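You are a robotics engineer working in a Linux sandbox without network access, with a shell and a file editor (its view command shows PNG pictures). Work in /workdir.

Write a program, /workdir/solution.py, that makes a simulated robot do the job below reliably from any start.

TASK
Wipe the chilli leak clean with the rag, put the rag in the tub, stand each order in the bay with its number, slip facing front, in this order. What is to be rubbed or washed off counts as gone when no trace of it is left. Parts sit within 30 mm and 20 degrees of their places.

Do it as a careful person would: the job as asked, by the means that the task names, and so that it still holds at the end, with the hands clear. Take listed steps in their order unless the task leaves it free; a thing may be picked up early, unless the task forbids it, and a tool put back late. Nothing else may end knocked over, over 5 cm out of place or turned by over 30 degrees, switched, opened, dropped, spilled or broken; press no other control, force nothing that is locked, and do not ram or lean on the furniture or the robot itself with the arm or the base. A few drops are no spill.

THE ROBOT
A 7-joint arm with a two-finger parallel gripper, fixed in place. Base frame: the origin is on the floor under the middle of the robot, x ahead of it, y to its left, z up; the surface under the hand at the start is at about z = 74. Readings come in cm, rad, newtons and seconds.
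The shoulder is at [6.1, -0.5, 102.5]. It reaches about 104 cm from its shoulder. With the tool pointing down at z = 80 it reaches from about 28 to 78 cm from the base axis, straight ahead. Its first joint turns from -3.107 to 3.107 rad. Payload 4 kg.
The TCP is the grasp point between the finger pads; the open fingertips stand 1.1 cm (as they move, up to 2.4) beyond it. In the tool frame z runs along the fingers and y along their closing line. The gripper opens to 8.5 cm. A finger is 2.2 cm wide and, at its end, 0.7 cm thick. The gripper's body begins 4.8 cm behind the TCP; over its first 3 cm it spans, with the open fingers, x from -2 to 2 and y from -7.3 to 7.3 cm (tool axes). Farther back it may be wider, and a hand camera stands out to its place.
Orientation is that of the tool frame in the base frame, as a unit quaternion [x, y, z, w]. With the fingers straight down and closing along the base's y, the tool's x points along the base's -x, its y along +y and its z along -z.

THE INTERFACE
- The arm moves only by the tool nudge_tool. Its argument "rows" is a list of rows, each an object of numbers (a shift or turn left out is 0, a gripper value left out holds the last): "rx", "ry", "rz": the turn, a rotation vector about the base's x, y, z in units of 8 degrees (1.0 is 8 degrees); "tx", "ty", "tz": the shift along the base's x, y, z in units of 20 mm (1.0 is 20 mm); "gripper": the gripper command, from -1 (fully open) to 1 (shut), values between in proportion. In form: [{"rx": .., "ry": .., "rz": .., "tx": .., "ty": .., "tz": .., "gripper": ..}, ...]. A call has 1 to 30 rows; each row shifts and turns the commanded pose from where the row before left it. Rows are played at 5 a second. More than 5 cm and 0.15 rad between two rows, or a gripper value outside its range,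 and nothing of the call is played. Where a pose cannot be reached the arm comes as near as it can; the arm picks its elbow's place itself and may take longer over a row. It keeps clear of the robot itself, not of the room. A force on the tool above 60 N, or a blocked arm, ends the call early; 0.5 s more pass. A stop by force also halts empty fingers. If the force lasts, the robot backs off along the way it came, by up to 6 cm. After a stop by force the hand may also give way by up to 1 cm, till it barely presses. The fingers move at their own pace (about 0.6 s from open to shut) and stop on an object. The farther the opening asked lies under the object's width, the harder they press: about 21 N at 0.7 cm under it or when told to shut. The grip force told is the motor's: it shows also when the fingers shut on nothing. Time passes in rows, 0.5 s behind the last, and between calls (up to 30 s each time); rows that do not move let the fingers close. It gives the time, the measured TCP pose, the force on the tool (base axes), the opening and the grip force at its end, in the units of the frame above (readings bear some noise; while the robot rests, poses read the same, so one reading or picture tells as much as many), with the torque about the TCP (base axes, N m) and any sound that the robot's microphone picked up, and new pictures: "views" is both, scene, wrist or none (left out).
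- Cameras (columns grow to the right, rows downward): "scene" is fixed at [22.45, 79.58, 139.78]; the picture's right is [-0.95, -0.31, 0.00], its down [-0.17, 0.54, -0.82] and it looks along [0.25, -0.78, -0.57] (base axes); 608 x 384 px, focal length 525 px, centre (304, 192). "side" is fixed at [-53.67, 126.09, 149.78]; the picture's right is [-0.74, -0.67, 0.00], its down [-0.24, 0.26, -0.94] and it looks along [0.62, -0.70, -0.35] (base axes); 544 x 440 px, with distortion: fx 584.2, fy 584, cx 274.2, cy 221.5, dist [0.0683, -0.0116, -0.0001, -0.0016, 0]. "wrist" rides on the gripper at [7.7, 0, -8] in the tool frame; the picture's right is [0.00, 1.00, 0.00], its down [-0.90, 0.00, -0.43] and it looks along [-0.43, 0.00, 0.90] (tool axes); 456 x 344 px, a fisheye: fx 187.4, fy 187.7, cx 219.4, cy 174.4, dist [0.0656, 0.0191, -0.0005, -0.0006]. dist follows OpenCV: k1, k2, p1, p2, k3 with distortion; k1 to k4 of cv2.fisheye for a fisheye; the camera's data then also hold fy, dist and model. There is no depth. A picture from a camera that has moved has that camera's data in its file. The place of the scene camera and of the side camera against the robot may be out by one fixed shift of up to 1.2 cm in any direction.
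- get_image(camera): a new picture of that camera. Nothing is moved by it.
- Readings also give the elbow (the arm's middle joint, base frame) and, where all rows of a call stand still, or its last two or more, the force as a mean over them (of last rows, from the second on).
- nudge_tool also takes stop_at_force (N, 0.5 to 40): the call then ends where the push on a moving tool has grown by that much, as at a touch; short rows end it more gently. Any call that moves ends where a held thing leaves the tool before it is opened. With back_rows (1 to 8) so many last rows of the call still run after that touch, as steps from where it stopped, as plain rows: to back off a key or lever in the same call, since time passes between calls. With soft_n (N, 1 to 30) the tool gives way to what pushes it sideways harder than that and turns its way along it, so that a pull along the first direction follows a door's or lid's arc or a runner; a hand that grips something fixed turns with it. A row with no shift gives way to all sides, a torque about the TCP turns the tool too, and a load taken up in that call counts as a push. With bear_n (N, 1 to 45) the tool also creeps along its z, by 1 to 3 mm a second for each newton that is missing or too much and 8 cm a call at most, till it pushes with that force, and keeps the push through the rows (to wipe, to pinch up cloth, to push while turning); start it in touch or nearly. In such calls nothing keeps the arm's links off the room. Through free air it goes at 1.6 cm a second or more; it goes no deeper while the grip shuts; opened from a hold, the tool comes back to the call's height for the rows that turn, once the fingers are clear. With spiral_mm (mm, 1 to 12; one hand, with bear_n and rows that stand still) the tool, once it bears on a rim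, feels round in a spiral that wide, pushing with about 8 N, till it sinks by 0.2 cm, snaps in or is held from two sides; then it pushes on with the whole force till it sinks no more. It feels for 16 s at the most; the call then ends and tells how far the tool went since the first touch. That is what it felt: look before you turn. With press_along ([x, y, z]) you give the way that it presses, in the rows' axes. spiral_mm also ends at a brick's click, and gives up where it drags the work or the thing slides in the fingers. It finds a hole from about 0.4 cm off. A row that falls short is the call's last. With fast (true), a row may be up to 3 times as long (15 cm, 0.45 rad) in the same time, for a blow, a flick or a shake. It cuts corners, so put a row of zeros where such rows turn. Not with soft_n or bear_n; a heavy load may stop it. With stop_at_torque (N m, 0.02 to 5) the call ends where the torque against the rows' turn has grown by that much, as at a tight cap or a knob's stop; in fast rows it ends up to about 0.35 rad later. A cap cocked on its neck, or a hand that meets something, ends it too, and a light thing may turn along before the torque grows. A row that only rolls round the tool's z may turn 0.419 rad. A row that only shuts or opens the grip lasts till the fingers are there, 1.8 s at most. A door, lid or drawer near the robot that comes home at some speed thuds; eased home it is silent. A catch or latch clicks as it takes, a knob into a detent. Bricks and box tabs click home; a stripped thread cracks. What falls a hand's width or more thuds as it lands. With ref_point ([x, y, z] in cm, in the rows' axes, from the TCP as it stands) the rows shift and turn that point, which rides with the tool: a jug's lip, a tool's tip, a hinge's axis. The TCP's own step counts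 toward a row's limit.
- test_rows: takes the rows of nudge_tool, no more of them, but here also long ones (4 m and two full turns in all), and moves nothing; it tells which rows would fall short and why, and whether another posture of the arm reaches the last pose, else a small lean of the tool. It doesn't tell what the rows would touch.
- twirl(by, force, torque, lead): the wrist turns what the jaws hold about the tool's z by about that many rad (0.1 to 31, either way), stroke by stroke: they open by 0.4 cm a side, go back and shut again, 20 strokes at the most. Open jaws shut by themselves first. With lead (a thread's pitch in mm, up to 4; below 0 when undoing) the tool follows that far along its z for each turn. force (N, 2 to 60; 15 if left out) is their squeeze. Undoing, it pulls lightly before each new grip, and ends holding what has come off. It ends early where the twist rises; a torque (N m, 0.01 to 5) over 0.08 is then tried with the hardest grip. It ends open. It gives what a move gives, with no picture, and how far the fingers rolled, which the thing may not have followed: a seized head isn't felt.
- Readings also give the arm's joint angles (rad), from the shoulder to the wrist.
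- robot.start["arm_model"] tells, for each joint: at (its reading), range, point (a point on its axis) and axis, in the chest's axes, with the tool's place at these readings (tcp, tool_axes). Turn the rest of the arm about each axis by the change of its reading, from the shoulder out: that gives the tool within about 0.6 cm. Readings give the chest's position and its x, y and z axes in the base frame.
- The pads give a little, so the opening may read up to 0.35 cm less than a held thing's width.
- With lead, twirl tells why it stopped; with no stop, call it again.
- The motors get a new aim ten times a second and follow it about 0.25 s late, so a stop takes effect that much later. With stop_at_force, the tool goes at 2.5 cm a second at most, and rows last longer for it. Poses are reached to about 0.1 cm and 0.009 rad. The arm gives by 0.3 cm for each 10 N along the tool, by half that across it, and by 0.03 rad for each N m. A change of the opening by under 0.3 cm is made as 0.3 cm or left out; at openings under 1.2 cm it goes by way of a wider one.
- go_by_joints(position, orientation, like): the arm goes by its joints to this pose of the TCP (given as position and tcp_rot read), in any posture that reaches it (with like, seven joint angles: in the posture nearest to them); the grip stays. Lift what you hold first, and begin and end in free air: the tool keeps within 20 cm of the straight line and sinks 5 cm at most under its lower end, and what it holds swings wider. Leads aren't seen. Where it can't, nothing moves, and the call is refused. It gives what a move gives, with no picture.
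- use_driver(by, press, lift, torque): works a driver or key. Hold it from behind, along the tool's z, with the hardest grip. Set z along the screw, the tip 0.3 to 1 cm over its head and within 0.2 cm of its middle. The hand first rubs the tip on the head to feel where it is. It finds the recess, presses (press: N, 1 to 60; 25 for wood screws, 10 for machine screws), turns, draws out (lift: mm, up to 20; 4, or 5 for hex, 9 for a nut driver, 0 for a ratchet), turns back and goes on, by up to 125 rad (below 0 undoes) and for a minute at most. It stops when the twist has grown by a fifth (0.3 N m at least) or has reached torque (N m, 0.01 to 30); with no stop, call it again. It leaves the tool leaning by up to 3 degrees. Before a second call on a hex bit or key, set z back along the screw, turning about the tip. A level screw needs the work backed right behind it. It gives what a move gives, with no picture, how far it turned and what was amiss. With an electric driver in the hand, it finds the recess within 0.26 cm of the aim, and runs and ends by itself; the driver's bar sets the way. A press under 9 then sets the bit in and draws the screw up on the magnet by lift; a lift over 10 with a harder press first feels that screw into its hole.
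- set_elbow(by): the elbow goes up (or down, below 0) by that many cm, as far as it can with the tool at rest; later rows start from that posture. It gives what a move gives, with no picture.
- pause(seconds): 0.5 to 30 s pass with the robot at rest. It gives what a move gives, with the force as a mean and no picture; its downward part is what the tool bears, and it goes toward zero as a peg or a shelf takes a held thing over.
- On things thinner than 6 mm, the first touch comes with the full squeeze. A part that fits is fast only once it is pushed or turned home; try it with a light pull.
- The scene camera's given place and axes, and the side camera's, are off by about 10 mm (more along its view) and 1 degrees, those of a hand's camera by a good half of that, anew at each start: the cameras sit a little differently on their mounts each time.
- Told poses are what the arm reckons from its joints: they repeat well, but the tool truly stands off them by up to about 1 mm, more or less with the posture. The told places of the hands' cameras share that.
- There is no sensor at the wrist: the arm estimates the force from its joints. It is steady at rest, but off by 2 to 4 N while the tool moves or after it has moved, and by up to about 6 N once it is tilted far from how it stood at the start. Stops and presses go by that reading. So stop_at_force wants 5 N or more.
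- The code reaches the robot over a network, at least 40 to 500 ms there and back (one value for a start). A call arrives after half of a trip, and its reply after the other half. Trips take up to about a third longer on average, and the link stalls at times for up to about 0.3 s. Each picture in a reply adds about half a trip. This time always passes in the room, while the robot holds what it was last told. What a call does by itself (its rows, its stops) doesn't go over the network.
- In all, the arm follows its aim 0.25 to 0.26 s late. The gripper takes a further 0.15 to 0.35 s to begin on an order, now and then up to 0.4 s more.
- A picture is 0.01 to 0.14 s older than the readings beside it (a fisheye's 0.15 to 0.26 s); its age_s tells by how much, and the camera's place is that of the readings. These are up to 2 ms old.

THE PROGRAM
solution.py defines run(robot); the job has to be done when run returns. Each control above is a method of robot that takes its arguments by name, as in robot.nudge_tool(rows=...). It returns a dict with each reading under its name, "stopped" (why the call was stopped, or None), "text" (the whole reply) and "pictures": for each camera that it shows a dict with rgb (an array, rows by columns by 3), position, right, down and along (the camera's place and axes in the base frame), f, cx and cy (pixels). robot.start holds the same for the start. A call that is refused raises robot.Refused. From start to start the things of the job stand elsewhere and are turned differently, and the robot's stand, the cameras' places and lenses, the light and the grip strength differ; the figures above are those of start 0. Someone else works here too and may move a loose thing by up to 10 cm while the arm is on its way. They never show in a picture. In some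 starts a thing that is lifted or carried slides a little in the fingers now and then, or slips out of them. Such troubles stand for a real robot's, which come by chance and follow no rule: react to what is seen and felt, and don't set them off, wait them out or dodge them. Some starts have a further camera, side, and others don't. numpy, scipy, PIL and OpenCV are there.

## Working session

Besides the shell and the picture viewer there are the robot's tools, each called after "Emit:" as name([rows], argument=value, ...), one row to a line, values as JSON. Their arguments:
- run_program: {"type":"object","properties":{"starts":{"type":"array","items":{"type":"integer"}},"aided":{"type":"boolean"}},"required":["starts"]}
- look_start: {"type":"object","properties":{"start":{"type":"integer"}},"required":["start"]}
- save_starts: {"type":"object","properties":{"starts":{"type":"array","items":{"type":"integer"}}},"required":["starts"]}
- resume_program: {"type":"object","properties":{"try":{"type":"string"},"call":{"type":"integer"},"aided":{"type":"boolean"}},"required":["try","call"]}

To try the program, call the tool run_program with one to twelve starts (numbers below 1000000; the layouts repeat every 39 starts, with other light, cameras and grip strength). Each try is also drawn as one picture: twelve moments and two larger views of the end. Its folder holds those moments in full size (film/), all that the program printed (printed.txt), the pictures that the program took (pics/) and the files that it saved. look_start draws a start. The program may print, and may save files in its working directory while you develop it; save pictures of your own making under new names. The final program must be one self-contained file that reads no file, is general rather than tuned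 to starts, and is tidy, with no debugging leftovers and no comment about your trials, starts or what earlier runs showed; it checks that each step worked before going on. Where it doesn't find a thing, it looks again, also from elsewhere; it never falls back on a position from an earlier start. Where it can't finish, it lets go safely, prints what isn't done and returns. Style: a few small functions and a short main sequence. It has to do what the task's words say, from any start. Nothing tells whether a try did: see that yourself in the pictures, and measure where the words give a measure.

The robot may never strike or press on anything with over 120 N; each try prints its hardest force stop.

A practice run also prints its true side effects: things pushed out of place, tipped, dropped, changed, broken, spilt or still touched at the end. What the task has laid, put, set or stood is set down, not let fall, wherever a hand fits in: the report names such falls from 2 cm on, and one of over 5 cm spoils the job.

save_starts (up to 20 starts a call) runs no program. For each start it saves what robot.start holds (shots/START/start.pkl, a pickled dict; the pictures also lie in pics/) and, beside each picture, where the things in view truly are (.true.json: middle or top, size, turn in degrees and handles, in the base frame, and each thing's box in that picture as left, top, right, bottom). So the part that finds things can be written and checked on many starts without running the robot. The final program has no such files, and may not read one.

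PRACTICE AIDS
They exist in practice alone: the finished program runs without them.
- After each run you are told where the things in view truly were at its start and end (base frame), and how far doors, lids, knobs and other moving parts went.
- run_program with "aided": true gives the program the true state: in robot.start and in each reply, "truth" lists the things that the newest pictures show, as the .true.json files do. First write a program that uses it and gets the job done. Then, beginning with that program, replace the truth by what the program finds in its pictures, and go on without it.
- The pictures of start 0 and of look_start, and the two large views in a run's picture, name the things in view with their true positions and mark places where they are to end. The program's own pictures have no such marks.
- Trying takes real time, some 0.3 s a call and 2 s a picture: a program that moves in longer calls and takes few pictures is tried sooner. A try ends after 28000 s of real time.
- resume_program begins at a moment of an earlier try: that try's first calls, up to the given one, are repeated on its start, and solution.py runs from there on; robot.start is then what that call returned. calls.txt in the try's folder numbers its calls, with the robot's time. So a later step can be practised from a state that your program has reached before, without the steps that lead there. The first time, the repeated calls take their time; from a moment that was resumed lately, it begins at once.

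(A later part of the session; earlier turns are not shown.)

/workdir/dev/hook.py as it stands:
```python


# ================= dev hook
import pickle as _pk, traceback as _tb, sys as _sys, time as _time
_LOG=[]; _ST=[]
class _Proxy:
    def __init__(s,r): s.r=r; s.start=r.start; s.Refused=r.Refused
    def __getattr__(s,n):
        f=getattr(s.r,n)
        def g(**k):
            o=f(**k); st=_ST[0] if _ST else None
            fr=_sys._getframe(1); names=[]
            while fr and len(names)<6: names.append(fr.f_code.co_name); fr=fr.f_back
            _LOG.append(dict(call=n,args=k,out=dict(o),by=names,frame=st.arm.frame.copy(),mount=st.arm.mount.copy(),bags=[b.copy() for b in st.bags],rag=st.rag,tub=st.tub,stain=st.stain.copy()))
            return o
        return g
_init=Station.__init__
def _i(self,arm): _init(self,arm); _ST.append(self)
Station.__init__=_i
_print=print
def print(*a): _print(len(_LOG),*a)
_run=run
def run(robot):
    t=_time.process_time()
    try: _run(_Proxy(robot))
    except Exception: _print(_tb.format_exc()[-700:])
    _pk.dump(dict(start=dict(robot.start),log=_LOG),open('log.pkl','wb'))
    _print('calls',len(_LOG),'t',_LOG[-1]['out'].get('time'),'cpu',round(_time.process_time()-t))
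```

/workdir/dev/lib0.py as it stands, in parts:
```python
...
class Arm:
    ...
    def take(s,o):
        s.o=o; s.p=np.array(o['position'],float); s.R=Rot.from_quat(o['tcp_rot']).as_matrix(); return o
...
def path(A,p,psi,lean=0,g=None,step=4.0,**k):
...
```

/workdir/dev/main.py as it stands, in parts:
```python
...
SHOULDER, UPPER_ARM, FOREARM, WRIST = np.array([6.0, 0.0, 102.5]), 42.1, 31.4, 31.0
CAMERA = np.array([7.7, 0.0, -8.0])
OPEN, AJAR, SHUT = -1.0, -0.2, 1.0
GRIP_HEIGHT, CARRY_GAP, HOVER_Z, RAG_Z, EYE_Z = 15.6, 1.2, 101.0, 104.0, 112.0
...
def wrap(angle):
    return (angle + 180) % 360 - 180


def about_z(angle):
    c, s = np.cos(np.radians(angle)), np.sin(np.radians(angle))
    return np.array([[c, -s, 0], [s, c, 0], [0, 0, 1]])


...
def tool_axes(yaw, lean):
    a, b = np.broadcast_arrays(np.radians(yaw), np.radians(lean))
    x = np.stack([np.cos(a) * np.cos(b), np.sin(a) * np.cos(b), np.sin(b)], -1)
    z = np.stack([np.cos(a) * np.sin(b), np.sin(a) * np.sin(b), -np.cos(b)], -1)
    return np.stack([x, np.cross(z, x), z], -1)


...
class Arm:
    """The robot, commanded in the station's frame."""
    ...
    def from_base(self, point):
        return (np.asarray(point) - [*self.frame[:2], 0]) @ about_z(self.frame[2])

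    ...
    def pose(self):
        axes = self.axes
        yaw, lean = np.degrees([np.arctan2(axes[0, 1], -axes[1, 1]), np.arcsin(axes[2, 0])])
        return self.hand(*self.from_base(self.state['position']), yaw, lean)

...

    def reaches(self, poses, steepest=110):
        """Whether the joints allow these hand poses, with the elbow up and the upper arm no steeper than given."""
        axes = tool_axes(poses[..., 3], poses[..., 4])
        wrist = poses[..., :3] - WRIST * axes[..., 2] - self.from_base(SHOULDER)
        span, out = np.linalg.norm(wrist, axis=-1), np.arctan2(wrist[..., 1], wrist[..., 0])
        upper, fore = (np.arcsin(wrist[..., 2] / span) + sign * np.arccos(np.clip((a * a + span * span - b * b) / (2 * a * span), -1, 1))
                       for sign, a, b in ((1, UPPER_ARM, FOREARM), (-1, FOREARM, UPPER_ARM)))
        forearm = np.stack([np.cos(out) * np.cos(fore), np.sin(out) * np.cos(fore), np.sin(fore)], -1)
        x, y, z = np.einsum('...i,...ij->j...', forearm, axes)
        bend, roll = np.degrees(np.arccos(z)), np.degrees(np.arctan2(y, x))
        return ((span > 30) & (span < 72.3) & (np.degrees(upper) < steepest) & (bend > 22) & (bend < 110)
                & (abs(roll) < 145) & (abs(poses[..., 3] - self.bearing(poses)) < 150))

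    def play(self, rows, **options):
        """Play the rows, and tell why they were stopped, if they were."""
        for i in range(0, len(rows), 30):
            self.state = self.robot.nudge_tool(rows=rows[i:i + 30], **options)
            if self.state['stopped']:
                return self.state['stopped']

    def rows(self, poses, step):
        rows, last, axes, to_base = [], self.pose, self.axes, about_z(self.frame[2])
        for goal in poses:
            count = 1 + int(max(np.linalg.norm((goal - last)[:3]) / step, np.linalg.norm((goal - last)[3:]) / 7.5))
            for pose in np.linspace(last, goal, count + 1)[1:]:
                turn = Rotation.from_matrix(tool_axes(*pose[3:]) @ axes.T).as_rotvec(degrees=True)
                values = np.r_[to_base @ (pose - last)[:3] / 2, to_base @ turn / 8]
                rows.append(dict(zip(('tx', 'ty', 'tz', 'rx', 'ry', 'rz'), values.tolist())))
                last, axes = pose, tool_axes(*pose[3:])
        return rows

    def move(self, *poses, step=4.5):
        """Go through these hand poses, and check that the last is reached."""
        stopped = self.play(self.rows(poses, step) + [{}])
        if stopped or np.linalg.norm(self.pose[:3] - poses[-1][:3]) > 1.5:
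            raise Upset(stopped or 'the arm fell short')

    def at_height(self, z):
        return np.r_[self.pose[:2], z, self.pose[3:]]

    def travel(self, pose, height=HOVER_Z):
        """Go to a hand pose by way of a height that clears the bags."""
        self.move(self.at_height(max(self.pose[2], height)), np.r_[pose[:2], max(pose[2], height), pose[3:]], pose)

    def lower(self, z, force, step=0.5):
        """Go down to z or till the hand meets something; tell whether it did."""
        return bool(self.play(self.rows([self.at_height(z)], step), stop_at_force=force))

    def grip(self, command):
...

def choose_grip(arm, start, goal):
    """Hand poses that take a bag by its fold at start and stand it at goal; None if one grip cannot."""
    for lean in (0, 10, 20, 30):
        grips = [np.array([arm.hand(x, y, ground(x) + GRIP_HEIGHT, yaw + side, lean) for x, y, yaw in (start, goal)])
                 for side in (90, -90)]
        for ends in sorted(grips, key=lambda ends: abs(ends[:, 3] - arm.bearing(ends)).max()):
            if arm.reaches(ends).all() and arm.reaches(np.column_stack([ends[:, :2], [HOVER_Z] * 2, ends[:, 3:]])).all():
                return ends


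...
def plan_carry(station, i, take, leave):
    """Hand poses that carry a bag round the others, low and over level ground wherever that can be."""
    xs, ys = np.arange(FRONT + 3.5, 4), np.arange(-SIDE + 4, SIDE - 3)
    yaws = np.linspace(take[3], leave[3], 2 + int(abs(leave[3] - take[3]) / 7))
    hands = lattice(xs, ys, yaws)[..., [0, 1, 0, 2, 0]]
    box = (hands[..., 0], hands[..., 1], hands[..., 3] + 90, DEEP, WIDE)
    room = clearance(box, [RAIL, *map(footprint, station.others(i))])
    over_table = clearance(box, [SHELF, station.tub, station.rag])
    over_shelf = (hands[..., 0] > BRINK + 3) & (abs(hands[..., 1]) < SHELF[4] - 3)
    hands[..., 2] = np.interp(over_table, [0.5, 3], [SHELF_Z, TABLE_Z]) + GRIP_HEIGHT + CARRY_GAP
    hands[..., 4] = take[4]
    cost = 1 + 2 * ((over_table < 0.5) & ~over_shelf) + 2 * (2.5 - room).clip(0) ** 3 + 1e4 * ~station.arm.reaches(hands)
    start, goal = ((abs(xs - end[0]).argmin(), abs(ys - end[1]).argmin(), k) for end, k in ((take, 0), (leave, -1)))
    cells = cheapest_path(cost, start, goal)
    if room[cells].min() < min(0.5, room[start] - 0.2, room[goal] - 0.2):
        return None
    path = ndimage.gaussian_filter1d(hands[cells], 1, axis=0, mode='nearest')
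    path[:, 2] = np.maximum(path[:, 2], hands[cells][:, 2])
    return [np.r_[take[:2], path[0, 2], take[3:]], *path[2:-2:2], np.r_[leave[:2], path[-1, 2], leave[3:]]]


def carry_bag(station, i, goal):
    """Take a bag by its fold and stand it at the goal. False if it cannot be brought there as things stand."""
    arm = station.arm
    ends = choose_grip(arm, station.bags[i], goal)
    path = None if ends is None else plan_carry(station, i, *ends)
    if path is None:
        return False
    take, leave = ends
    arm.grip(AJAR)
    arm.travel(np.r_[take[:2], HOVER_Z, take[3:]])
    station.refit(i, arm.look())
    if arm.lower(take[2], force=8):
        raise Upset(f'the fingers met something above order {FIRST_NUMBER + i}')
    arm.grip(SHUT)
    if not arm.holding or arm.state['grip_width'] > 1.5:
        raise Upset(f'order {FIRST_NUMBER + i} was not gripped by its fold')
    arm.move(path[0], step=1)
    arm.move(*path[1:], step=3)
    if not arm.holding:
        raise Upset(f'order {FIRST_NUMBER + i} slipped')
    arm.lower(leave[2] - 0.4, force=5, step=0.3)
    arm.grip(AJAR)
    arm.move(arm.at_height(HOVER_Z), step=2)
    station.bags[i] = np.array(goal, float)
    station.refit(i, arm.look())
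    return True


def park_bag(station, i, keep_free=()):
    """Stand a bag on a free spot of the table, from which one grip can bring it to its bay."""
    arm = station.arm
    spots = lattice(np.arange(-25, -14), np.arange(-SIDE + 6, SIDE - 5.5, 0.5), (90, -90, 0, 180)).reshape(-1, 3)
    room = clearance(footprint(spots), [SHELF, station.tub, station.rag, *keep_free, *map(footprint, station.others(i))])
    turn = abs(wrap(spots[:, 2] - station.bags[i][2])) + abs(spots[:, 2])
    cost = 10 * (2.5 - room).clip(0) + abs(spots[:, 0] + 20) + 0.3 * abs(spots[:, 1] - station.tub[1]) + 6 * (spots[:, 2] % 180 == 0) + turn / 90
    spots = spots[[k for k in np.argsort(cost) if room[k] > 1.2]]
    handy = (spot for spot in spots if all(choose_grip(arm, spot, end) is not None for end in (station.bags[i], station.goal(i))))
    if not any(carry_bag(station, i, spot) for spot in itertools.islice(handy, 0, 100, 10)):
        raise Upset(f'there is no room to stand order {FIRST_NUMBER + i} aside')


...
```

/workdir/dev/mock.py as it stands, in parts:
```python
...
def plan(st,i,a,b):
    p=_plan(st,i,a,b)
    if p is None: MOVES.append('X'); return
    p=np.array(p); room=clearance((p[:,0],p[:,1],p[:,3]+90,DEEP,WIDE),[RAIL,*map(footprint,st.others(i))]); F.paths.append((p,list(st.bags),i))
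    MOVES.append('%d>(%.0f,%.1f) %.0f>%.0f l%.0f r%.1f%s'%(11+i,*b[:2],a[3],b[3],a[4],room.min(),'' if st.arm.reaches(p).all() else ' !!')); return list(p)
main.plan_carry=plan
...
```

```bash
cd /workdir; python3 - <<'E'
s=open('dev/main.py').read()
def rep(a,b):
    global s
    assert s.count(a)==1,(s.count(a),a); s=s.replace(a,b)
rep("""    turn = abs(wrap(spots[:, 2] - station.bags[i][2])) + abs(spots[:, 2])
    cost = 10 * (2.5 - room).clip(0) + abs(spots[:, 0] + 20) + 0.3 * abs(spots[:, 1] - station.tub[1]) + 6 * (spots[:, 2] % 180 == 0) + turn / 90
""","""    cost = 10 * (2 - room).clip(0) + 0.6 * spots[:, 0] + 0.3 * abs(spots[:, 1] - station.tub[1]) + abs(spots[:, 2]) / 10
""")
rep("(90, -90, 0, 180)","(0, 90, -90, 180)")
rep("""    def lower(self, z, force, step=0.5):
        \"\"\"Go down to z or till the hand meets something; tell whether it did.\"\"\"
        return bool(self.play(self.rows([self.at_height(z)], step), stop_at_force=force))
""","""    def feel(self, pose, force):
        \"\"\"Go slowly to a hand pose or till the hand meets something; tell whether it did.\"\"\"
        return bool(self.play(self.rows([pose], 0.5), stop_at_force=force))

    def lower(self, z, force):
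        return self.feel(self.at_height(z), force)
""")
rep("""def choose_grip(arm""","""def hover(pose):
    \"\"\"The hand drawn back along its fingers to a height that clears the bags.\"\"\"
    along = tool_axes(*pose[3:])[:, 2]
    return np.r_[pose[:3] + along * (HOVER_Z - pose[2]) / along[2], pose[3:]]


def choose_grip(arm""")
rep("arm.reaches(ends).all() and arm.reaches(np.column_stack([ends[:, :2], [HOVER_Z] * 2, ends[:, 3:]])).all()","arm.reaches(np.array([*ends, *map(hover, ends)])).all()")
rep("arm.travel(np.r_[take[:2], HOVER_Z, take[3:]])","arm.travel(hover(take))")
rep("arm.lower(take[2], force=8)","arm.feel(take, force=8)")
rep("arm.lower(leave[2] - 0.4, force=5, step=0.3)","arm.lower(leave[2] - 0.4, force=5)")
rep("arm.move(arm.at_height(HOVER_Z), step=2)","arm.move(hover(leave), step=2)")
rep("steepest=110","steepest=95")
open('dev/main.py','w').write(s)
E
python3 dev/mock.py 0 5 9 38| uniq; python3 dev/mock.py | uniq | cut -c1-330
```

```text
0 8 t269 14>(-25,-3.5) 11>90 l0 r2.2|15>(-25,8.0) 93>90 l0 r1.9|11>(-17,-4.0) 94>90 l0 r2.4|13>(0,0.0) 91>90 l0 r2.3|12>(0,12.5) -27>-90 l0 r2.0|11>(0,25.0) 90>90 l0 r2.4|14>(0,-12.5) 90>90 l0 r1.9|15>(0,-25.0) 90>90 l0 r1.8 38 0
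5 8 t273 14>(-25,-3.5) 97>90 l10 r2.5|15>(-25,8.0) 99>90 l0 r1.9|11>(-17,-4.0) -89>-90 l0 r2.2|12>(0,12.5) 38>-90 l0 r1.2|13>(0,0.0) 102>90 l0 r1.2|11>(0,25.0) 90>90 l0 r2.4|14>(0,-12.5) -90>-90 l10 r1.9|15>(0,-25.0) 90>90 l0 r1.8 38 0
9 8 t282 14>(-25,-3.5) 95>90 l0 r3.0|15>(-25,8.0) -93>90 l0 r1.9|11>(-17,-4.0) -0>-90 l0 r2.4|12>(0,12.5) 11>90 l0 r2.5|13>(0,0.0) 15>-90 l0 r1.8|11>(0,25.0) 90>90 l10 r2.4|14>(0,-12.5) 90>90 l0 r1.9|15>(0,-25.0) 90>90 l0 r1.8 38 1
38 9 t288 14>(-25,-3.5) 87>90 l0 r1.9|11>(-25,8.0) 87>90 l0 r1.9|15>(-17,-4.0) 95>90 l20 r1.5|13>(0,0.0) 86>90 l20 r2.9|11>(0,25.0) 90>90 l30 r1.9|14>(0,-12.5) 90>90 l0 r2.0|12>(-25,-3.5) -79>-90 l10 r1.7|12>(0,12.5) 90>90 l20 r2.3|15>(0,-25.0) -90>-90 l10 r2.4 40 0
0 8 t269 1.8 38 0
1 9 t299 14>(-25,-3.5) -18>90 l0 r0.5|15>(-25,8.0) 91>90 l0 r1.9|11>(-17,-4.0) 14>-90 l0 r1.9|12>(0,12.5) -10>90 l10 r1.5|14>(0,-12.5) -90>-90 l10 r1.9|15>(0,-25.0) -90>-90 l30 r2.3|13>(-25,-3.5) 96>90 l30 r1.5|11>(0,25.0) 90>90 l20 r2.4|13>(0,0.0) -90>-90 l0 r2.9 40 1
2 8 t282 0.6 40 1
sort_bags: there is no room to stand order 13 aside
Not done: standing the orders in their bays (sort_bags failed 8 times)
3 7 t380 14>(-25,-3.5) 58>-90 l0 r1.9|11>(-25,8.0) -26>90 l0 r1.9|15>(-17,-4.0) 95>90 l10 r2.4|14>(0,-12.5) -90>-90 l10 r1.9|12>(-25,-3.5) -95>-90 l30 r1.9|12>(0,12.5) 90>90 l10 r1.9|15>(0,-25.0) -90>-90 l20 r2.4 84 35
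4 8 t257 0.6 38 0
5 8 t273 1.2 38 0
6 8 t265 1.7 38 0
7 8 t273 1.8 38 0
sort_bags: there is no room to stand order 13 aside
Not done: standing the orders in their bays (sort_bags failed 8 times)
8 7 t383 14>(-25,-3.5) -36>-90 l0 r1.7|11>(-25,8.0) -87>-90 l0 r1.7|15>(-17,-4.0) 77>90 l0 r2.4|14>(0,-12.5) -90>-90 l10 r1.6|12>(-25,-3.5) 42>-90 l10 r1.6|12>(0,12.5) 90>90 l10 r1.9|15>(0,-25.0) -90>-90 l20 r2.4 84 33
9 8 t282 1.8 38 1
10 8 t263 1.7 38 0
11 8 t270 1.6 38 0
12 8 t274 1.9 38 1
13 10 t318 14>(-25,-3.5) -93>-90 l0 r2.0|11>(-25,8.0) -86>-90 l10 r1.7|15>(-17,-4.0) 92>90 l0 r2.4|14>(0,-12.5) -90>-90 l10 r1.9|12>(-25,-3.5) -93>-90 l20 r1.9|12>(0,12.5) 90>90 l10 r1.9|15>(0,-25.0) -90>-90 l20 r2.4|13>(-25,-3.5) 92>90 l30 r1.9|11>(0,25.0) 90>90 l20 r1.9|13>(0,0.0) -90>-90 l0 r2.9 42 0
14 8 t268 1.8 38 0
15 8 t261 0.5 38 0
16 8 t269 1.8 38 1
17 8 t270 1.9 38 0
18 8 t273 0.8 38 1
19 8 t267 1.6 38 0
20 8 t268 0.7 38 0
21 8 t261 1.8 38 0
22 8 t276 1.5 38 1
23 8 t263 0.8 38 1
24 9 t283 14>(-25,-3.5) -89>-90 l0 r2.8|11>(-25,8.0) -84>-90 l10 r1.9|15>(-17,-4.0) 7>90 l0 r2.4|13>(0,0.0) -5>90 l0 r2.5|11>(0,25.0) 90>90 l20 r1.9|14>(0,-12.5) -90>-90 l10 r2.0|12>(-25,-3.5) -98>-90 l30 r1.7|12>(0,12.5) -90>-90 l0 r2.3|15>(0,-25.0) -90>-90 l30 r2.4 40 0
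sort_bags: there is no room to stand order 12 aside
Not done: standing the orders in their bays (sort_bags failed 8 times)
25 6 t363 14>(-25,-3.5) -89>-90 l0 r2.4|11>(-25,8.0) -85>-90 l0 r1.8|15>(-17,-4.0) 98>90 l0 r2.1|13>(0,0.0) 57>-90 l0 r2.2|11>(0,25.0) 90>90 l0 r1.9|14>(0,-12.5) -90>-90 l0 r2.0 82 39
26 8 t266 0.6 38 0
27 8 t263 1.7 38 0
28 8 t256 1.0 38 0
29 8 t281 1.7 38 0
30 8 t267 0.8 38 1
31 8 t260 1.5 38 0
32 8 t270 1.8 38 0
33 8 t269 0.9 38 0
34 8 t276 0.9 38 1
35 8 t262 1.8 38 0
36 8 t274 1.7 38 0
37 8 t282 1.3 38 0
38 9 t288 14>(-25,-3.5) 87>90 l0 r1.9|11>(-25,8.0) 87>90 l0 r1.9|15>(-17,-4.0) 95>90 l20 r1.5|13>(0,0.0) 86>90 l20 r2.9|11>(0,25.0) 90>90 l30 r1.9|14>(0,-12.5) 90>90 l0 r2.0|12>(-25,-3.5) -79>-90 l10 r1.7|12>(0,12.5) 90>90 l20 r2.3|15>(0,-25.0) -90>-90 l10 r2.4 40 0
```

```bash
cd /workdir; cat runs/007_*/printed.txt | grep '^run' | sed 's/None F \[[^]]*\] w [0-9.]*//' | awk -F'q \\[' '{split($2,a," "); if (a[4]<0.55) print}' | cut -c1-160 | head; python3 - <<'E'
s=open('dev/main.py').read()
def rep(a,b):
    global s
    assert s.count(a)==1,(s.count(a),a); s=s.replace(a,b)
rep("""    def rows(self, poses, step):
""","""    def axes_at(self, pose):
        \"\"\"The tool's axes at a hand pose, tipped outward as far as the arm would else be overstretched.\"\"\"
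        axes, out = tool_axes(*pose[3:]), pose[:3] - self.from_base(SHOULDER)
        far, hinge = np.linalg.norm(out), np.cross(axes[:, 2], out)
        allowed = np.arccos(np.clip((far ** 2 + WRIST ** 2 - STRETCH ** 2) / (2 * WRIST * far), -1, 1))
        tip = max(np.arccos(axes[:, 2] @ out / far) - allowed, 0)
        return Rotation.from_rotvec(tip * hinge / np.linalg.norm(hinge)).as_matrix() @ axes

    def rows(self, poses, step):
""")
rep("""            count = 1 + int(max(np.linalg.norm((goal - last)[:3]) / step, np.linalg.norm((goal - last)[3:]) / 7.5))
            for pose in np.linspace(last, goal, count + 1)[1:]:
                turn = Rotation.from_matrix(tool_axes(*pose[3:]) @ axes.T).as_rotvec(degrees=True)
                values = np.r_[to_base @ (pose - last)[:3] / 2, to_base @ turn / 8]
                rows.append(dict(zip(('tx', 'ty', 'tz', 'rx', 'ry', 'rz'), values.tolist())))
                last, axes = pose, tool_axes(*pose[3:])
""","""            count = 1 + int(max(np.linalg.norm((goal - last)[:3]) / step, np.linalg.norm((goal - last)[3:]) / 7))
            for pose in np.linspace(last, goal, count + 1)[1:]:
                turn = Rotation.from_matrix(self.axes_at(pose) @ axes.T).as_rotvec(degrees=True)
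                parts = 1 + int(np.linalg.norm(turn) / 8)
                values = np.r_[to_base @ (pose - last)[:3] / 2, to_base @ turn / 8] / parts
                rows += [dict(zip(('tx', 'ty', 'tz', 'rx', 'ry', 'rz'), values.tolist()))] * parts
                last, axes = pose, self.axes_at(pose)
""")
rep("CAMERA = ","STRETCH = 72.0  # from shoulder to wrist, at most\nCAMERA = ")
rep("span < 72.3","span < STRETCH + 0.7")
rep("arm.reaches(np.array([*ends, *map(hover, ends)])).all()","arm.reaches(ends).all()")
rep("steepest=95","steepest=85")
open('dev/main.py','w').write(s)
E
python3 dev/mock.py 0 5 | uniq; python3 dev/mock.py | uniq | cut -c1-330 | awk '$2!=8 || NF>6 || $4<1'
```

```text
run [ -8.8  29.8 102.3 -45.   15. ] err [ 0.1 -0.  -0.1  0.1 -0.2]  q [ 0.92  0.93  0.14  0.5   0.15  1.73 -1.6 ] el 127.7 t 24.6
0 8 t270 14>(-25,-3.5) 11>90 l0 r2.2|15>(-25,8.0) 93>90 l0 r1.9|11>(-17,-4.0) 94>90 l0 r2.4|13>(0,0.0) 91>90 l0 r2.3|12>(0,12.5) -27>-90 l0 r2.0|11>(0,25.0) 90>90 l0 r2.4|14>(0,-12.5) 90>90 l0 r1.9|15>(0,-25.0) 90>90 l0 r1.8 38 1
5 8 t277 14>(-25,-3.5) 97>90 l0 r2.5 !!|15>(-25,8.0) 99>90 l0 r1.9|11>(-17,-4.0) -89>-90 l0 r2.2|12>(0,12.5) 38>-90 l0 r1.2|13>(0,0.0) 102>90 l0 r1.2|11>(0,25.0) 90>90 l0 r2.4|14>(0,-12.5) -90>-90 l0 r1.8 !!|15>(0,-25.0) 90>90 l0 r1.8 38 1
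1 8 t269 0.5 38 1
2 8 t284 0.6 40 1
3 8 t277 14>(-25,-3.5) 58>-90 l0 r1.9|11>(-25,8.0) -26>90 l0 r1.9|15>(-17,-4.0) 95>90 l0 r2.4|12>(0,12.5) -95>-90 l10 r2.8|13>(0,0.0) 101>-90 l10 r2.2 !!|11>(0,25.0) 90>90 l10 r1.9|14>(0,-12.5) -90>-90 l0 r2.0|15>(0,-25.0) -90>-90 l10 r2.4 38 1
4 8 t259 14>(-25,-3.5) 81>90 l0 r1.7|15>(-25,8.0) 97>90 l0 r1.9|11>(-17,-4.0) 90>90 l0 r2.4|12>(0,12.5) -38>90 l0 r0.6|13>(0,0.0) 89>90 l10 r1.9|11>(0,25.0) 90>90 l10 r2.4 !!|14>(0,-12.5) 90>90 l0 r1.9|15>(0,-25.0) 90>90 l0 r1.8 38 0
5 8 t277 14>(-25,-3.5) 97>90 l0 r2.5 !!|15>(-25,8.0) 99>90 l0 r1.9|11>(-17,-4.0) -89>-90 l0 r2.2|12>(0,12.5) 38>-90 l0 r1.2|13>(0,0.0) 102>90 l0 r1.2|11>(0,25.0) 90>90 l0 r2.4|14>(0,-12.5) -90>-90 l0 r1.8 !!|15>(0,-25.0) 90>90 l0 r1.8 38 1
11 8 t274 14>(-25,-3.5) 86>90 l0 r1.6 !!|11>(-25,8.0) 89>90 l0 r1.9|15>(-17,-4.0) 100>90 l0 r2.0|12>(0,12.5) 83>90 l0 r2.3|13>(0,0.0) 11>-90 l0 r1.8|11>(0,25.0) 90>90 l0 r1.9|14>(0,-12.5) -90>-90 l0 r2.0 !!|15>(0,-25.0) -90>-90 l0 r2.4 38 0
15 8 t262 0.5 38 0
18 8 t275 0.8 38 1
20 8 t270 0.7 38 1
23 8 t266 14>(-25,-3.5) 94>90 l0 r2.5|15>(-25,8.0) 94>90 l0 r1.9|11>(-17,-4.0) -10>90 l0 r0.8|12>(0,12.5) 13>90 l0 r2.3|13>(0,0.0) 4>90 l10 r1.1|11>(0,25.0) 90>90 l10 r2.4 !!|14>(0,-12.5) 90>90 l0 r1.9|15>(0,-25.0) 90>90 l0 r1.8 38 1
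25 8 t275 0.7 38 1
26 8 t270 14>(-25,-3.5) -95>-90 l0 r1.9 !!|11>(-25,8.0) -85>90 l0 r0.6|15>(-17,-4.0) 95>90 l0 r1.7|12>(0,12.5) -97>-90 l0 r1.9|13>(0,0.0) 92>90 l0 r1.7|11>(0,25.0) 90>90 l0 r1.9|14>(0,-12.5) -90>-90 l0 r2.0 !!|15>(0,-25.0) -90>-90 l0 r2.4 38 1
27 8 t265 14>(-25,-3.5) -92>-90 l0 r2.5 !!|11>(-25,8.0) -96>-90 l0 r1.9 !!|15>(-17,-4.0) -91>-90 l0 r2.1|12>(0,12.5) -95>-90 l0 r1.7|13>(0,0.0) 62>90 l0 r1.7|11>(0,25.0) 90>90 l0 r1.9 !!|14>(0,-12.5) -90>-90 l0 r1.3 !!|15>(0,-25.0) -90>-90 l0 r2.4 38 0
30 8 t270 14>(-25,-3.5) 21>90 l0 r0.8 !!|11>(-25,8.0) 15>-90 l0 r1.1|15>(-17,-4.0) 97>90 l0 r2.3|12>(0,12.5) -9>-90 l0 r1.1|13>(0,0.0) -43>90 l0 r1.4|11>(0,25.0) 90>90 l0 r1.9|14>(0,-12.5) -90>-90 l0 r1.5 !!|15>(0,-25.0) -90>-90 l0 r2.4 38 1
32 8 t274 14>(-25,-3.5) -95>-90 l0 r1.9 !!|11>(-25,8.0) -86>-90 l0 r1.9 !!|15>(-17,-4.0) 95>90 l0 r1.8|12>(0,12.5) -95>-90 l0 r2.0|13>(0,0.0) 91>90 l0 r1.8|11>(0,25.0) 90>90 l0 r1.9|14>(0,-12.5) -90>-90 l0 r1.4 !!|15>(0,-25.0) -90>-90 l0 r2.4 38 0
33 8 t272 0.9 38 1
34 8 t280 14>(-25,-3.5) -73>-90 l0 r3.6 !!|11>(-25,8.0) -83>-90 l0 r1.9|15>(-17,-4.0) 11>-90 l0 r0.9|12>(0,12.5) -49>90 l0 r2.0|13>(0,0.0) -23>-90 l0 r1.7|11>(0,25.0) 90>90 l0 r1.9|14>(0,-12.5) -90>-90 l0 r2.0 !!|15>(0,-25.0) -90>-90 l0 r2.4 38 1
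35 8 t266 14>(-25,-3.5) 93>90 l0 r1.9 !!|11>(-25,8.0) 95>90 l0 r1.8|15>(-17,-4.0) -7>90 l0 r2.4|12>(0,12.5) 85>90 l0 r2.8|13>(0,0.0) 3>90 l0 r1.9|11>(0,25.0) 90>90 l0 r1.9|14>(0,-12.5) -90>-90 l0 r1.5 !!|15>(0,-25.0) -90>-90 l0 r2.4 38 1
```

```bash
cd /workdir; python3 - <<'E'
s=open('dev/main.py').read()
def rep(a,b):
    global s
    assert s.count(a)==1,(s.count(a),a); s=s.replace(a,b)
rep("def reaches(self, poses, steepest=85):","def reaches(self, poses, steepest=85, farthest=STRETCH + 0.7):")
rep("span < STRETCH + 0.7","span < farthest")
rep("1e4 * ~station.arm.reaches(hands)","50 * ~station.arm.reaches(hands, 100, STRETCH + 2)")
open('dev/main.py','w').write(s)
E
sed -i 's/st.arm.reaches(p).all()/st.arm.reaches(p,100,74).all()/' dev/mock.py
python3 dev/mock.py | uniq | cut -c1-330 | awk '$2!=8 || NF>6 || $4<1'; cat dev/main.py dev/hook.py > solution.py
```

```text
1 8 t269 0.5 38 1
2 8 t284 0.6 40 1
4 8 t259 0.6 38 0
15 8 t262 0.5 38 0
18 8 t275 0.8 38 1
20 8 t270 0.7 38 1
23 8 t266 0.8 38 1
25 8 t275 0.7 38 1
26 8 t268 0.6 38 1
30 8 t268 0.8 38 1
33 8 t272 0.9 38 1
34 8 t279 0.9 38 1
```

Emit:
run_program(starts=[0,5,3], aided=true)

```text
start 0: the program ran to its end; ended at 181 s after 112 calls; force stops 0; side effects: none; picture: runs/009_start0/film.png
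truly, at the start (base frame, cm): rag middle [42.0, 32.1, 75.2], its own corners [[37.5, 38.6, 74.3], [37.0, 37.5, 74.9], [34.8, 37.0, 74.3], [36.2, 38.1, 75.8]], 31% lying open; chilli leak middle [59.4, 11.2, 77.8], turned -90.0 degrees; tub top [41.8, -11.5, 74.4], turned -90.0 degrees; order eleven bag middle [60.9, -4.4, 86.8], turned -86.0 degrees; order twelve bag middle [59.5, -16.6, 86.8], turned -27.0 degrees; order thirteen bag middle [61.8, 32.5, 86.8], turned -89.0 degrees; order fourteen bag middle [59.5, 7.6, 86.8], turned -169.0 degrees; order fifteen bag middle [60.4, 18.1, 86.8], turned -87.0 degrees; tub middle [41.8, -11.5, 75.8], turned -90.0 degrees
truly, at the end (base frame, cm): rag middle [42.0, 32.1, 75.2], its own corners [[37.5, 38.6, 74.3], [37.0, 37.5, 74.9], [34.8, 37.0, 74.3], [36.2, 38.1, 75.8]], 31% lying open; chilli leak middle [59.4, 11.2, 77.8], turned -90.0 degrees; tub top [41.8, -11.5, 74.4], turned -90.0 degrees; order eleven bag middle [60.9, -4.4, 86.8], turned -86.0 degrees; order twelve bag middle [59.5, -16.6, 86.8], turned -27.0 degrees; order thirteen bag middle [61.8, 32.5, 86.8], turned -89.0 degrees; order fourteen bag middle [40.8, 9.4, 83.1], turned -122.0 degrees; order fifteen bag middle [36.4, 43.0, 83.1], turned 0.0 degrees
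26 wipe_leak: stopped in row 18: the held thing left the tool; the commanded pose is now the measured one
46 wipe_leak: the arm fell short
49 wipe_leak: the arm fell short
81 wipe_leak: there is no room to stand order 11 aside
99 wipe_leak: the arm fell short
102 wipe_leak: the arm fell short
105 wipe_leak: the arm fell short
108 wipe_leak: the arm fell short
112 Not done: wiping the leak, putting the rag in the tub, standing the orders in their bays (wipe_leak failed 8 times)
calls 112 t 180.9 cpu 9

start 5: the program ran to its end; ended at 301 s after 159 calls; force stops 1, the hardest at 60 N; side effects: none; picture: runs/009_start5/film.png
truly, at the start (base frame, cm): rag middle [37.0, 27.1, 75.2], its own corners [[32.5, 33.6, 74.3], [32.0, 32.5, 74.9], [29.8, 32.0, 74.3], [31.2, 33.1, 75.8]], 31% lying open; chilli leak middle [54.4, 6.2, 77.8], turned -90.0 degrees; tub top [36.8, -16.5, 74.4], turned -90.0 degrees; order eleven bag middle [56.9, -8.9, 86.8], turned -89.0 degrees; order twelve bag middle [54.6, -21.8, 86.8], turned 38.0 degrees; order thirteen bag middle [56.5, 28.8, 86.8], turned -78.0 degrees; order fourteen bag middle [55.1, 4.0, 86.8], turned -83.0 degrees; order fifteen bag middle [55.4, 16.8, 86.8], turned -81.0 degrees; tub middle [36.8, -16.5, 75.8], turned -90.0 degrees
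truly, at the end (base frame, cm): rag middle [49.1, 29.3, 77.9], its own corners [[43.3, 26.8, 74.3], [44.3, 25.7, 74.3], [43.8, 23.4, 74.3], [43.2, 25.4, 75.0]], 27% lying open; chilli leak middle [54.4, 6.2, 77.8], turned -90.0 degrees; tub top [36.8, -16.5, 74.4], turned -90.0 degrees; order eleven bag middle [39.1, 12.5, 83.1], turned -90.0 degrees; order twelve bag middle [54.6, -21.8, 86.8], turned 38.0 degrees; order thirteen bag middle [58.8, 31.4, 86.8], turned -90.0 degrees; order fourteen bag middle [32.1, 3.9, 83.1], turned -90.0 degrees; order fifteen bag middle [39.0, 0.9, 83.1], turned -90.0 degrees
30 wipe_leak: order 13 is not where it was
99 wipe_leak: stopped in row 8: the force on the tool passed its limit at 60 N (the readings are from after the stop); the commanded pose is now the measured one
122 wipe_leak: the arm fell short
125 wipe_leak: the arm fell short
128 wipe_leak: the arm fell short
149 wipe_leak: the arm fell short
152 wipe_leak: the arm fell short
155 wipe_leak: the arm fell short
159 Not done: wiping the leak, putting the rag in the tub, standing the orders in their bays (wipe_leak failed 8 times)
calls 159 t 300.9 cpu 12

start 3: the program ran to its end; ended at 60 s after 43 calls; force stops 0; side effects: none; picture: runs/009_start3/film.png
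truly, at the start (base frame, cm): rag middle [52.0, 22.1, 75.2], its own corners [[47.5, 28.6, 74.3], [47.0, 27.5, 74.9], [44.8, 27.0, 74.3], [46.2, 28.1, 75.8]], 31% lying open; chilli leak middle [69.4, 1.2, 77.8], turned -90.0 degrees; tub top [51.8, -21.5, 74.4], turned -90.0 degrees; order eleven bag middle [68.9, -13.2, 86.8], turned 154.0 degrees; order twelve bag middle [71.0, -25.0, 86.8], turned -95.0 degrees; order thirteen bag middle [71.0, 25.9, 86.8], turned 101.0 degrees; order fourteen bag middle [70.2, -1.1, 86.8], turned 58.0 degrees; order fifteen bag middle [71.0, 12.5, 86.8], turned -85.0 degrees
truly, at the end (base frame, cm): rag middle [52.0, 22.1, 75.2], its own corners [[47.5, 28.6, 74.3], [47.0, 27.5, 74.9], [44.8, 27.0, 74.3], [46.2, 28.1, 75.8]], 31% lying open; chilli leak middle [69.4, 1.2, 77.8], turned -90.0 degrees; tub top [51.8, -21.5, 74.4], turned -90.0 degrees; order eleven bag middle [68.9, -13.2, 86.8], turned 154.0 degrees; order twelve bag middle [71.0, -25.0, 86.8], turned -95.0 degrees; order thirteen bag middle [71.0, 25.9, 86.8], turned 101.0 degrees; order fourteen bag middle [70.2, -1.1, 86.8], turned 58.0 degrees; order fifteen bag middle [71.0, 12.5, 86.8], turned -85.0 degrees; tub middle [51.8, -21.5, 75.8], turned -90.0 degrees
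18 wipe_leak: the arm fell short
21 wipe_leak: the arm fell short
24 wipe_leak: the arm fell short
27 wipe_leak: the arm fell short
30 wipe_leak: the arm fell short
33 wipe_leak: the arm fell short
36 wipe_leak: the arm fell short
39 wipe_leak: the arm fell short
43 Not done: wiping the leak, putting the rag in the tub, standing the orders in their bays (wipe_leak failed 8 times)
calls 43 t 60.2 cpu 1
```

```bash
cd /workdir; cat > dev/lv.py <<'E'
import sys,pickle; sys.path.insert(0,'dev')
from main import *
np.set_printoptions(precision=1,suppress=True,linewidth=220)
def load(r): return pickle.load(open(f'runs/{r}/log.pkl','rb'))['log']
def short(n): return {'order eleven bag':'11','order twelve bag':'12','order thirteen bag':'13','order fourteen bag':'14','order fifteen bag':'15','chilli leak':'leak'}.get(n,n)
def pose(e):
    a=Arm.__new__(Arm); a.frame=e['frame']; a.state=e['out']; return a.pose
def things(e):
    f=e['frame']; return {short(t['name']):np.r_[(np.array(t['centre'])-[f[0],f[1],0])@about_z(f[2]),wrap(t.get('yaw',0)+90-f[2])] for t in e['out'].get('truth') or [] if 'centre' in t}
if __name__=='__main__':
    L=load(sys.argv[1]); a,b=int(sys.argv[2]),int(sys.argv[3]); last={}
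    for i,e in enumerate(L):
        o=e['out']; ch=''
        for t in o.get('truth') or []:
            if 'centre' in t:
                v=np.r_[t['centre'],t.get('yaw',0)/5]
                if t['name'] in last and abs(v-last[t['name']]).max()>.35: ch+=' %s%s'%(short(t['name']),things(e)[short(t['name'])])
                if t['name'] not in last or abs(v-last[t['name']]).max()>.35: last[t['name']]=v
        if a<=i<=b:
            by='<'.join(n for n in e['by'] if n not in('play','<listcomp>','<genexpr>','attempt','run','g'))[:34]
            if 'position' in o: print(i,by,len(e['args'].get('rows',[])),pose(e),'q',' '.join('%.1f'%q for q in o['joint angles']),'w',o['grip_width'],'F',np.round(o['contact_force']).astype(int),(o['stopped'] or '')[8:45],ch)
            elif ch: print(i,'pic',ch)
E
python3 dev/lv.py 009_start3 0 24; python3 - <<'E'
import sys; sys.path.insert(0,'/workdir/dev')
from lv import *
L=load('009_start3'); print(L[17]['out']['text'][:900])
E
```

```text
0 move<locate<<module> 3 [ 41.8  12.6 114.  180.1  -0.1] q -0.4 0.3 -1.1 1.4 0.3 1.6 2.5 w 8.51 F [-1  0 -1]  
2 move<travel<look_over<survey 4 [-29.2  12.6 114.  180.1   0. ] q -0.4 0.3 -1.1 1.4 0.3 1.6 2.5 w 8.51 F [-1  0 -1]  
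3 unwind<look_over<survey 0 [-14.    0.  112.  100.    0.2] q 0.0 0.5 0.1 1.0 -0.0 1.7 1.8 w 8.51 F [-4  1  0]  
5 move<travel<look_at<look_over<surv 19 [-24.8 -17.9 100.9   0.5  39.8] q -0.5 0.1 0.3 2.2 -1.0 0.6 1.5 w 8.51 F [-2  2  3]  
7 move<travel<look_at<look_over<surv 8 [-25.4  -0.8 101.   29.8  35. ] q -0.3 0.0 0.1 2.2 -0.8 0.7 1.4 w 8.51 F [-1  1  0]  
9 move<travel<look_at<look_over<surv 8 [-24.7  18.  101.    0.1  39.9] q -1.3 -0.2 -1.8 2.2 0.3 0.3 -0.8 w 8.51 F [-2  1  1]  
11 move<travel<look_at<look_over<surv 9 [ -7.7  26.  103.9  -0.1  -0. ] q -2.6 -0.9 -2.5 0.5 -0.5 1.8 -0.2 w 8.51 F [-1  2  0]  
13 move<travel<look_at<look_over<surv 7 [ -7.7   9.  104.1  -0.1   0.1] q -2.8 -0.7 -2.4 0.9 -0.5 1.6 0.1 w 8.51 F [-2  2  0]  
15 move<travel<look_at<look_over<surv 7 [ -7.8  -9.  104.   -0.1   0.1] q -3.0 -0.8 -2.4 0.9 -0.5 1.6 0.5 w 8.51 F [-1  1  1]  
17 move<travel<look_at<look_over<surv 7 [ -7.7 -16.3 104.   -0.1   0.1] q -3.1 -1.0 -1.5 0.8 -1.2 2.0 0.8 w 8.51 F [-2  3 -1]  
18 grip<let_go 2 [ -7.7 -16.3 104.    0.5   0.1] q -3.1 -1.0 -1.5 0.8 -1.2 2.0 0.8 w 5.13 F [-2  3 -1]  
19 let_go<<module> 1 [ -7.7 -16.3 104.    0.5   0.1] q -3.1 -1.0 -1.5 0.8 -1.2 2.0 0.8 w 5.13 F [-2  3 -1]  
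20 move<travel<look_over<survey 4 [ -7.7 -16.2 104.1   0.5   0.1] q -3.1 -1.0 -1.6 0.8 -1.2 2.0 0.8 w 5.13 F [-2  2 -1]  
21 grip<let_go 2 [ -7.7 -16.3 104.1   0.5   0.1] q -3.1 -1.0 -1.6 0.8 -1.2 2.0 0.8 w 5.13 F [-2  2 -1]  
22 let_go<<module> 1 [ -7.7 -16.2 104.2   0.5   0.1] q -3.1 -1.0 -1.5 0.8 -1.2 2.0 0.8 w 5.13 F [-2  2 -1]  
23 move<travel<look_over<survey 4 [ -7.6 -16.1 104.4   0.9  -0. ] q -3.1 -1.1 -1.4 0.8 -1.3 2.0 0.8 w 5.13 F [-2  2  0]  
24 grip<let_go 2 [ -7.7 -16.1 104.4   0.9   0.1] q -3.1 -1.1 -1.4 0.8 -1.3 2.0 0.8 w 5.13 F [-2  2  0]  
time: 31.7
position: [63.26, -16.33, 103.96]
tcp_rot: [1.0, -0.001, 0.001, 0.001]
contact_force: [-1.8, 2.8, -0.8]
torque: [-0.37, -0.23, -0.02]
grip_width: 8.51
finger_force: 0.0
joint angles: [-3.06, -1.033, -1.545, 0.78, -1.189, 1.96, 0.78]
elbow: [42.21, 4.19, 123.53]
out of reach, approached as far as the arm can: row 3 (row 3: joint 1 at its end (1 is at the shoulder); short by 1.1 cm and 0.0 rad)
joints allow a turn about the tool's z of: [3.84, -2.269]
chest position: [0.01, -0.01, 102.48]
chest axes: [[1.0, 0.0, 0.0], [0.0, 1.0, 0.0], [0.0, 0.0, 1.0]]
```

```bash
cd /workdir; python3 dev/lv.py 009_start0 17 50
```

```text
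17 move<travel<look_at<look_over<surv 14 [ -7.3  28.  104.  -15.1   0.1] q 0.6 0.8 -0.1 0.8 0.1 1.6 -1.0 w 8.51 F [-2  0  0]  
19 grip<carry_bag<park_bag<make_room 2 [ -7.8  27.  104.  -15.2   0.1] q 0.6 0.8 -0.1 0.8 0.1 1.6 -1.0 w 5.13 F [-1  0  0]  
20 move<travel<carry_bag<park_bag 10 [ -1.8  -2.5 101.   10.6   0.4] q 0.0 0.6 -0.3 1.2 0.1 1.4 -0.0 w 5.13 F [-1 -1 -1]  
22 feel<carry_bag<park_bag<make_room 16 [-1.8 -2.4 93.3 10.6 -0.2] q 0.0 0.7 -0.2 1.3 0.2 1.2 -0.1 w 5.13 F [-3  1  1]  
23 grip<carry_bag<park_bag<make_room 2 [-1.7 -2.3 93.3 10.6 -0.3] q 0.0 0.7 -0.2 1.3 0.2 1.2 -0.1 w 0.79 F [-2  1  0]  
24 move<carry_bag<park_bag<make_room 3 [-1.8 -2.4 94.5 10.6  0. ] q 0.0 0.6 -0.2 1.3 0.2 1.2 -0.1 w 0.79 F [-3  1 -2]   14[ -2.   -2.4  87.9 -79. ]
25 move<carry_bag<park_bag<make_room 19 [-24.7  -3.4  92.7  88.7   0. ] q -0.3 0.2 -0.6 2.1 0.2 0.9 1.2 w 0.0 F [-3 -1 -1] in row 18: the held thing left the to  14[-22.3  -0.5  83.1 -40. ]
26 grip<let_go 2 [-24.8  -3.4  92.7  88.7  -0.1] q -0.3 0.2 -0.6 2.1 0.2 0.9 1.2 w 5.13 F [-3 -1  0]   14[-20.7  -0.5  83.1 -32. ]
27 let_go<<module> 6 [-24.8  -3.4 104.   88.7   0. ] q -0.4 0.1 -0.6 1.8 0.0 1.3 1.3 w 5.17 F [-2 -1  0]  
28 move<travel<look_over<survey 4 [-24.8  -3.4 108.   88.7  -0.2] q -0.4 0.0 -0.6 1.7 0.0 1.4 1.3 w 5.17 F [-2  1  0]  
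29 unwind<look_over<survey 0 [-14.    0.  111.9  89.1  -0.2] q 0.4 0.3 0.2 1.3 -0.0 1.6 1.4 w 5.17 F [-2  1  0]  
31 move<travel<look_at<look_over<surv 11 [-25.9 -20.  101.3  44.8  30.2] q -0.3 0.0 0.6 2.1 -0.6 1.1 1.9 w 5.17 F [-3  1  2]  
33 move<travel<look_at<look_over<surv 14 [-24.7   0.5 100.9 -30.   39.8] q -1.6 -1.5 -0.5 2.2 -1.1 1.6 0.4 w 5.17 F [ 0 -1  0]  
35 move<travel<look_at<look_over<surv 8 [-24.8  18.  100.9  -0.   40. ] q -1.5 -1.6 -0.5 2.1 -1.3 1.8 0.5 w 5.17 F [-2  2 -1]  
37 move<travel<look_at<look_over<surv 9 [ -7.7  26.  104.    0.1   0.3] q -2.1 -1.0 -1.6 0.8 -1.2 1.9 -0.1 w 5.17 F [-2 -1  2]  
39 move<travel<look_at<look_over<surv 7 [ -7.7   8.9 104.    0.1  -0.2] q -2.2 -0.9 -1.6 1.2 -0.9 1.8 0.3 w 5.17 F [-2 -1  0]  
41 move<travel<look_at<look_over<surv 7 [ -7.7  -9.  104.   -0.4  -0.1] q -2.5 -0.8 -1.6 1.3 -0.8 1.7 0.7 w 5.17 F [-2  0  0]  
43 move<travel<look_at<look_over<surv 7 [ -7.7 -26.1 104.    0.3   0.1] q -2.9 -0.8 -1.7 1.2 -0.8 1.7 1.0 w 5.17 F [-2 -1  1]  
45 move<travel<look_at<survey 13 [ -8.4 -32.1 102.5  30.3  17.4] q -3.1 -0.9 -1.5 1.4 -1.2 1.8 1.9 w 5.17 F [-2  2 -1]  
46 grip<let_go 2 [ -8.4 -32.1 102.5  30.4  17.4] q -3.1 -0.9 -1.5 1.4 -1.2 1.8 1.9 w 5.17 F [-2  2 -1]  
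47 let_go<<module> 1 [ -8.3 -31.9 104.1  30.4  17.4] q -3.1 -0.8 -1.6 1.4 -1.1 1.8 1.8 w 5.17 F [-1  1 -2]  
48 move<travel<look_over<survey 4 [ -8.4 -31.9 105.5  30.2  17.4] q -3.1 -0.9 -1.5 1.4 -1.2 1.9 1.8 w 5.17 F [-2  1  0]  
49 grip<let_go 2 [ -8.4 -31.9 105.5  30.2  17.4] q -3.1 -0.9 -1.5 1.4 -1.2 1.9 1.8 w 5.17 F [-1  0  0]  
50 let_go<<module> 1 [ -8.4 -31.9 105.5  30.2  17.4] q -3.1 -0.8 -1.5 1.4 -1.2 1.8 1.8 w 5.17 F [-3  1  0]  
```

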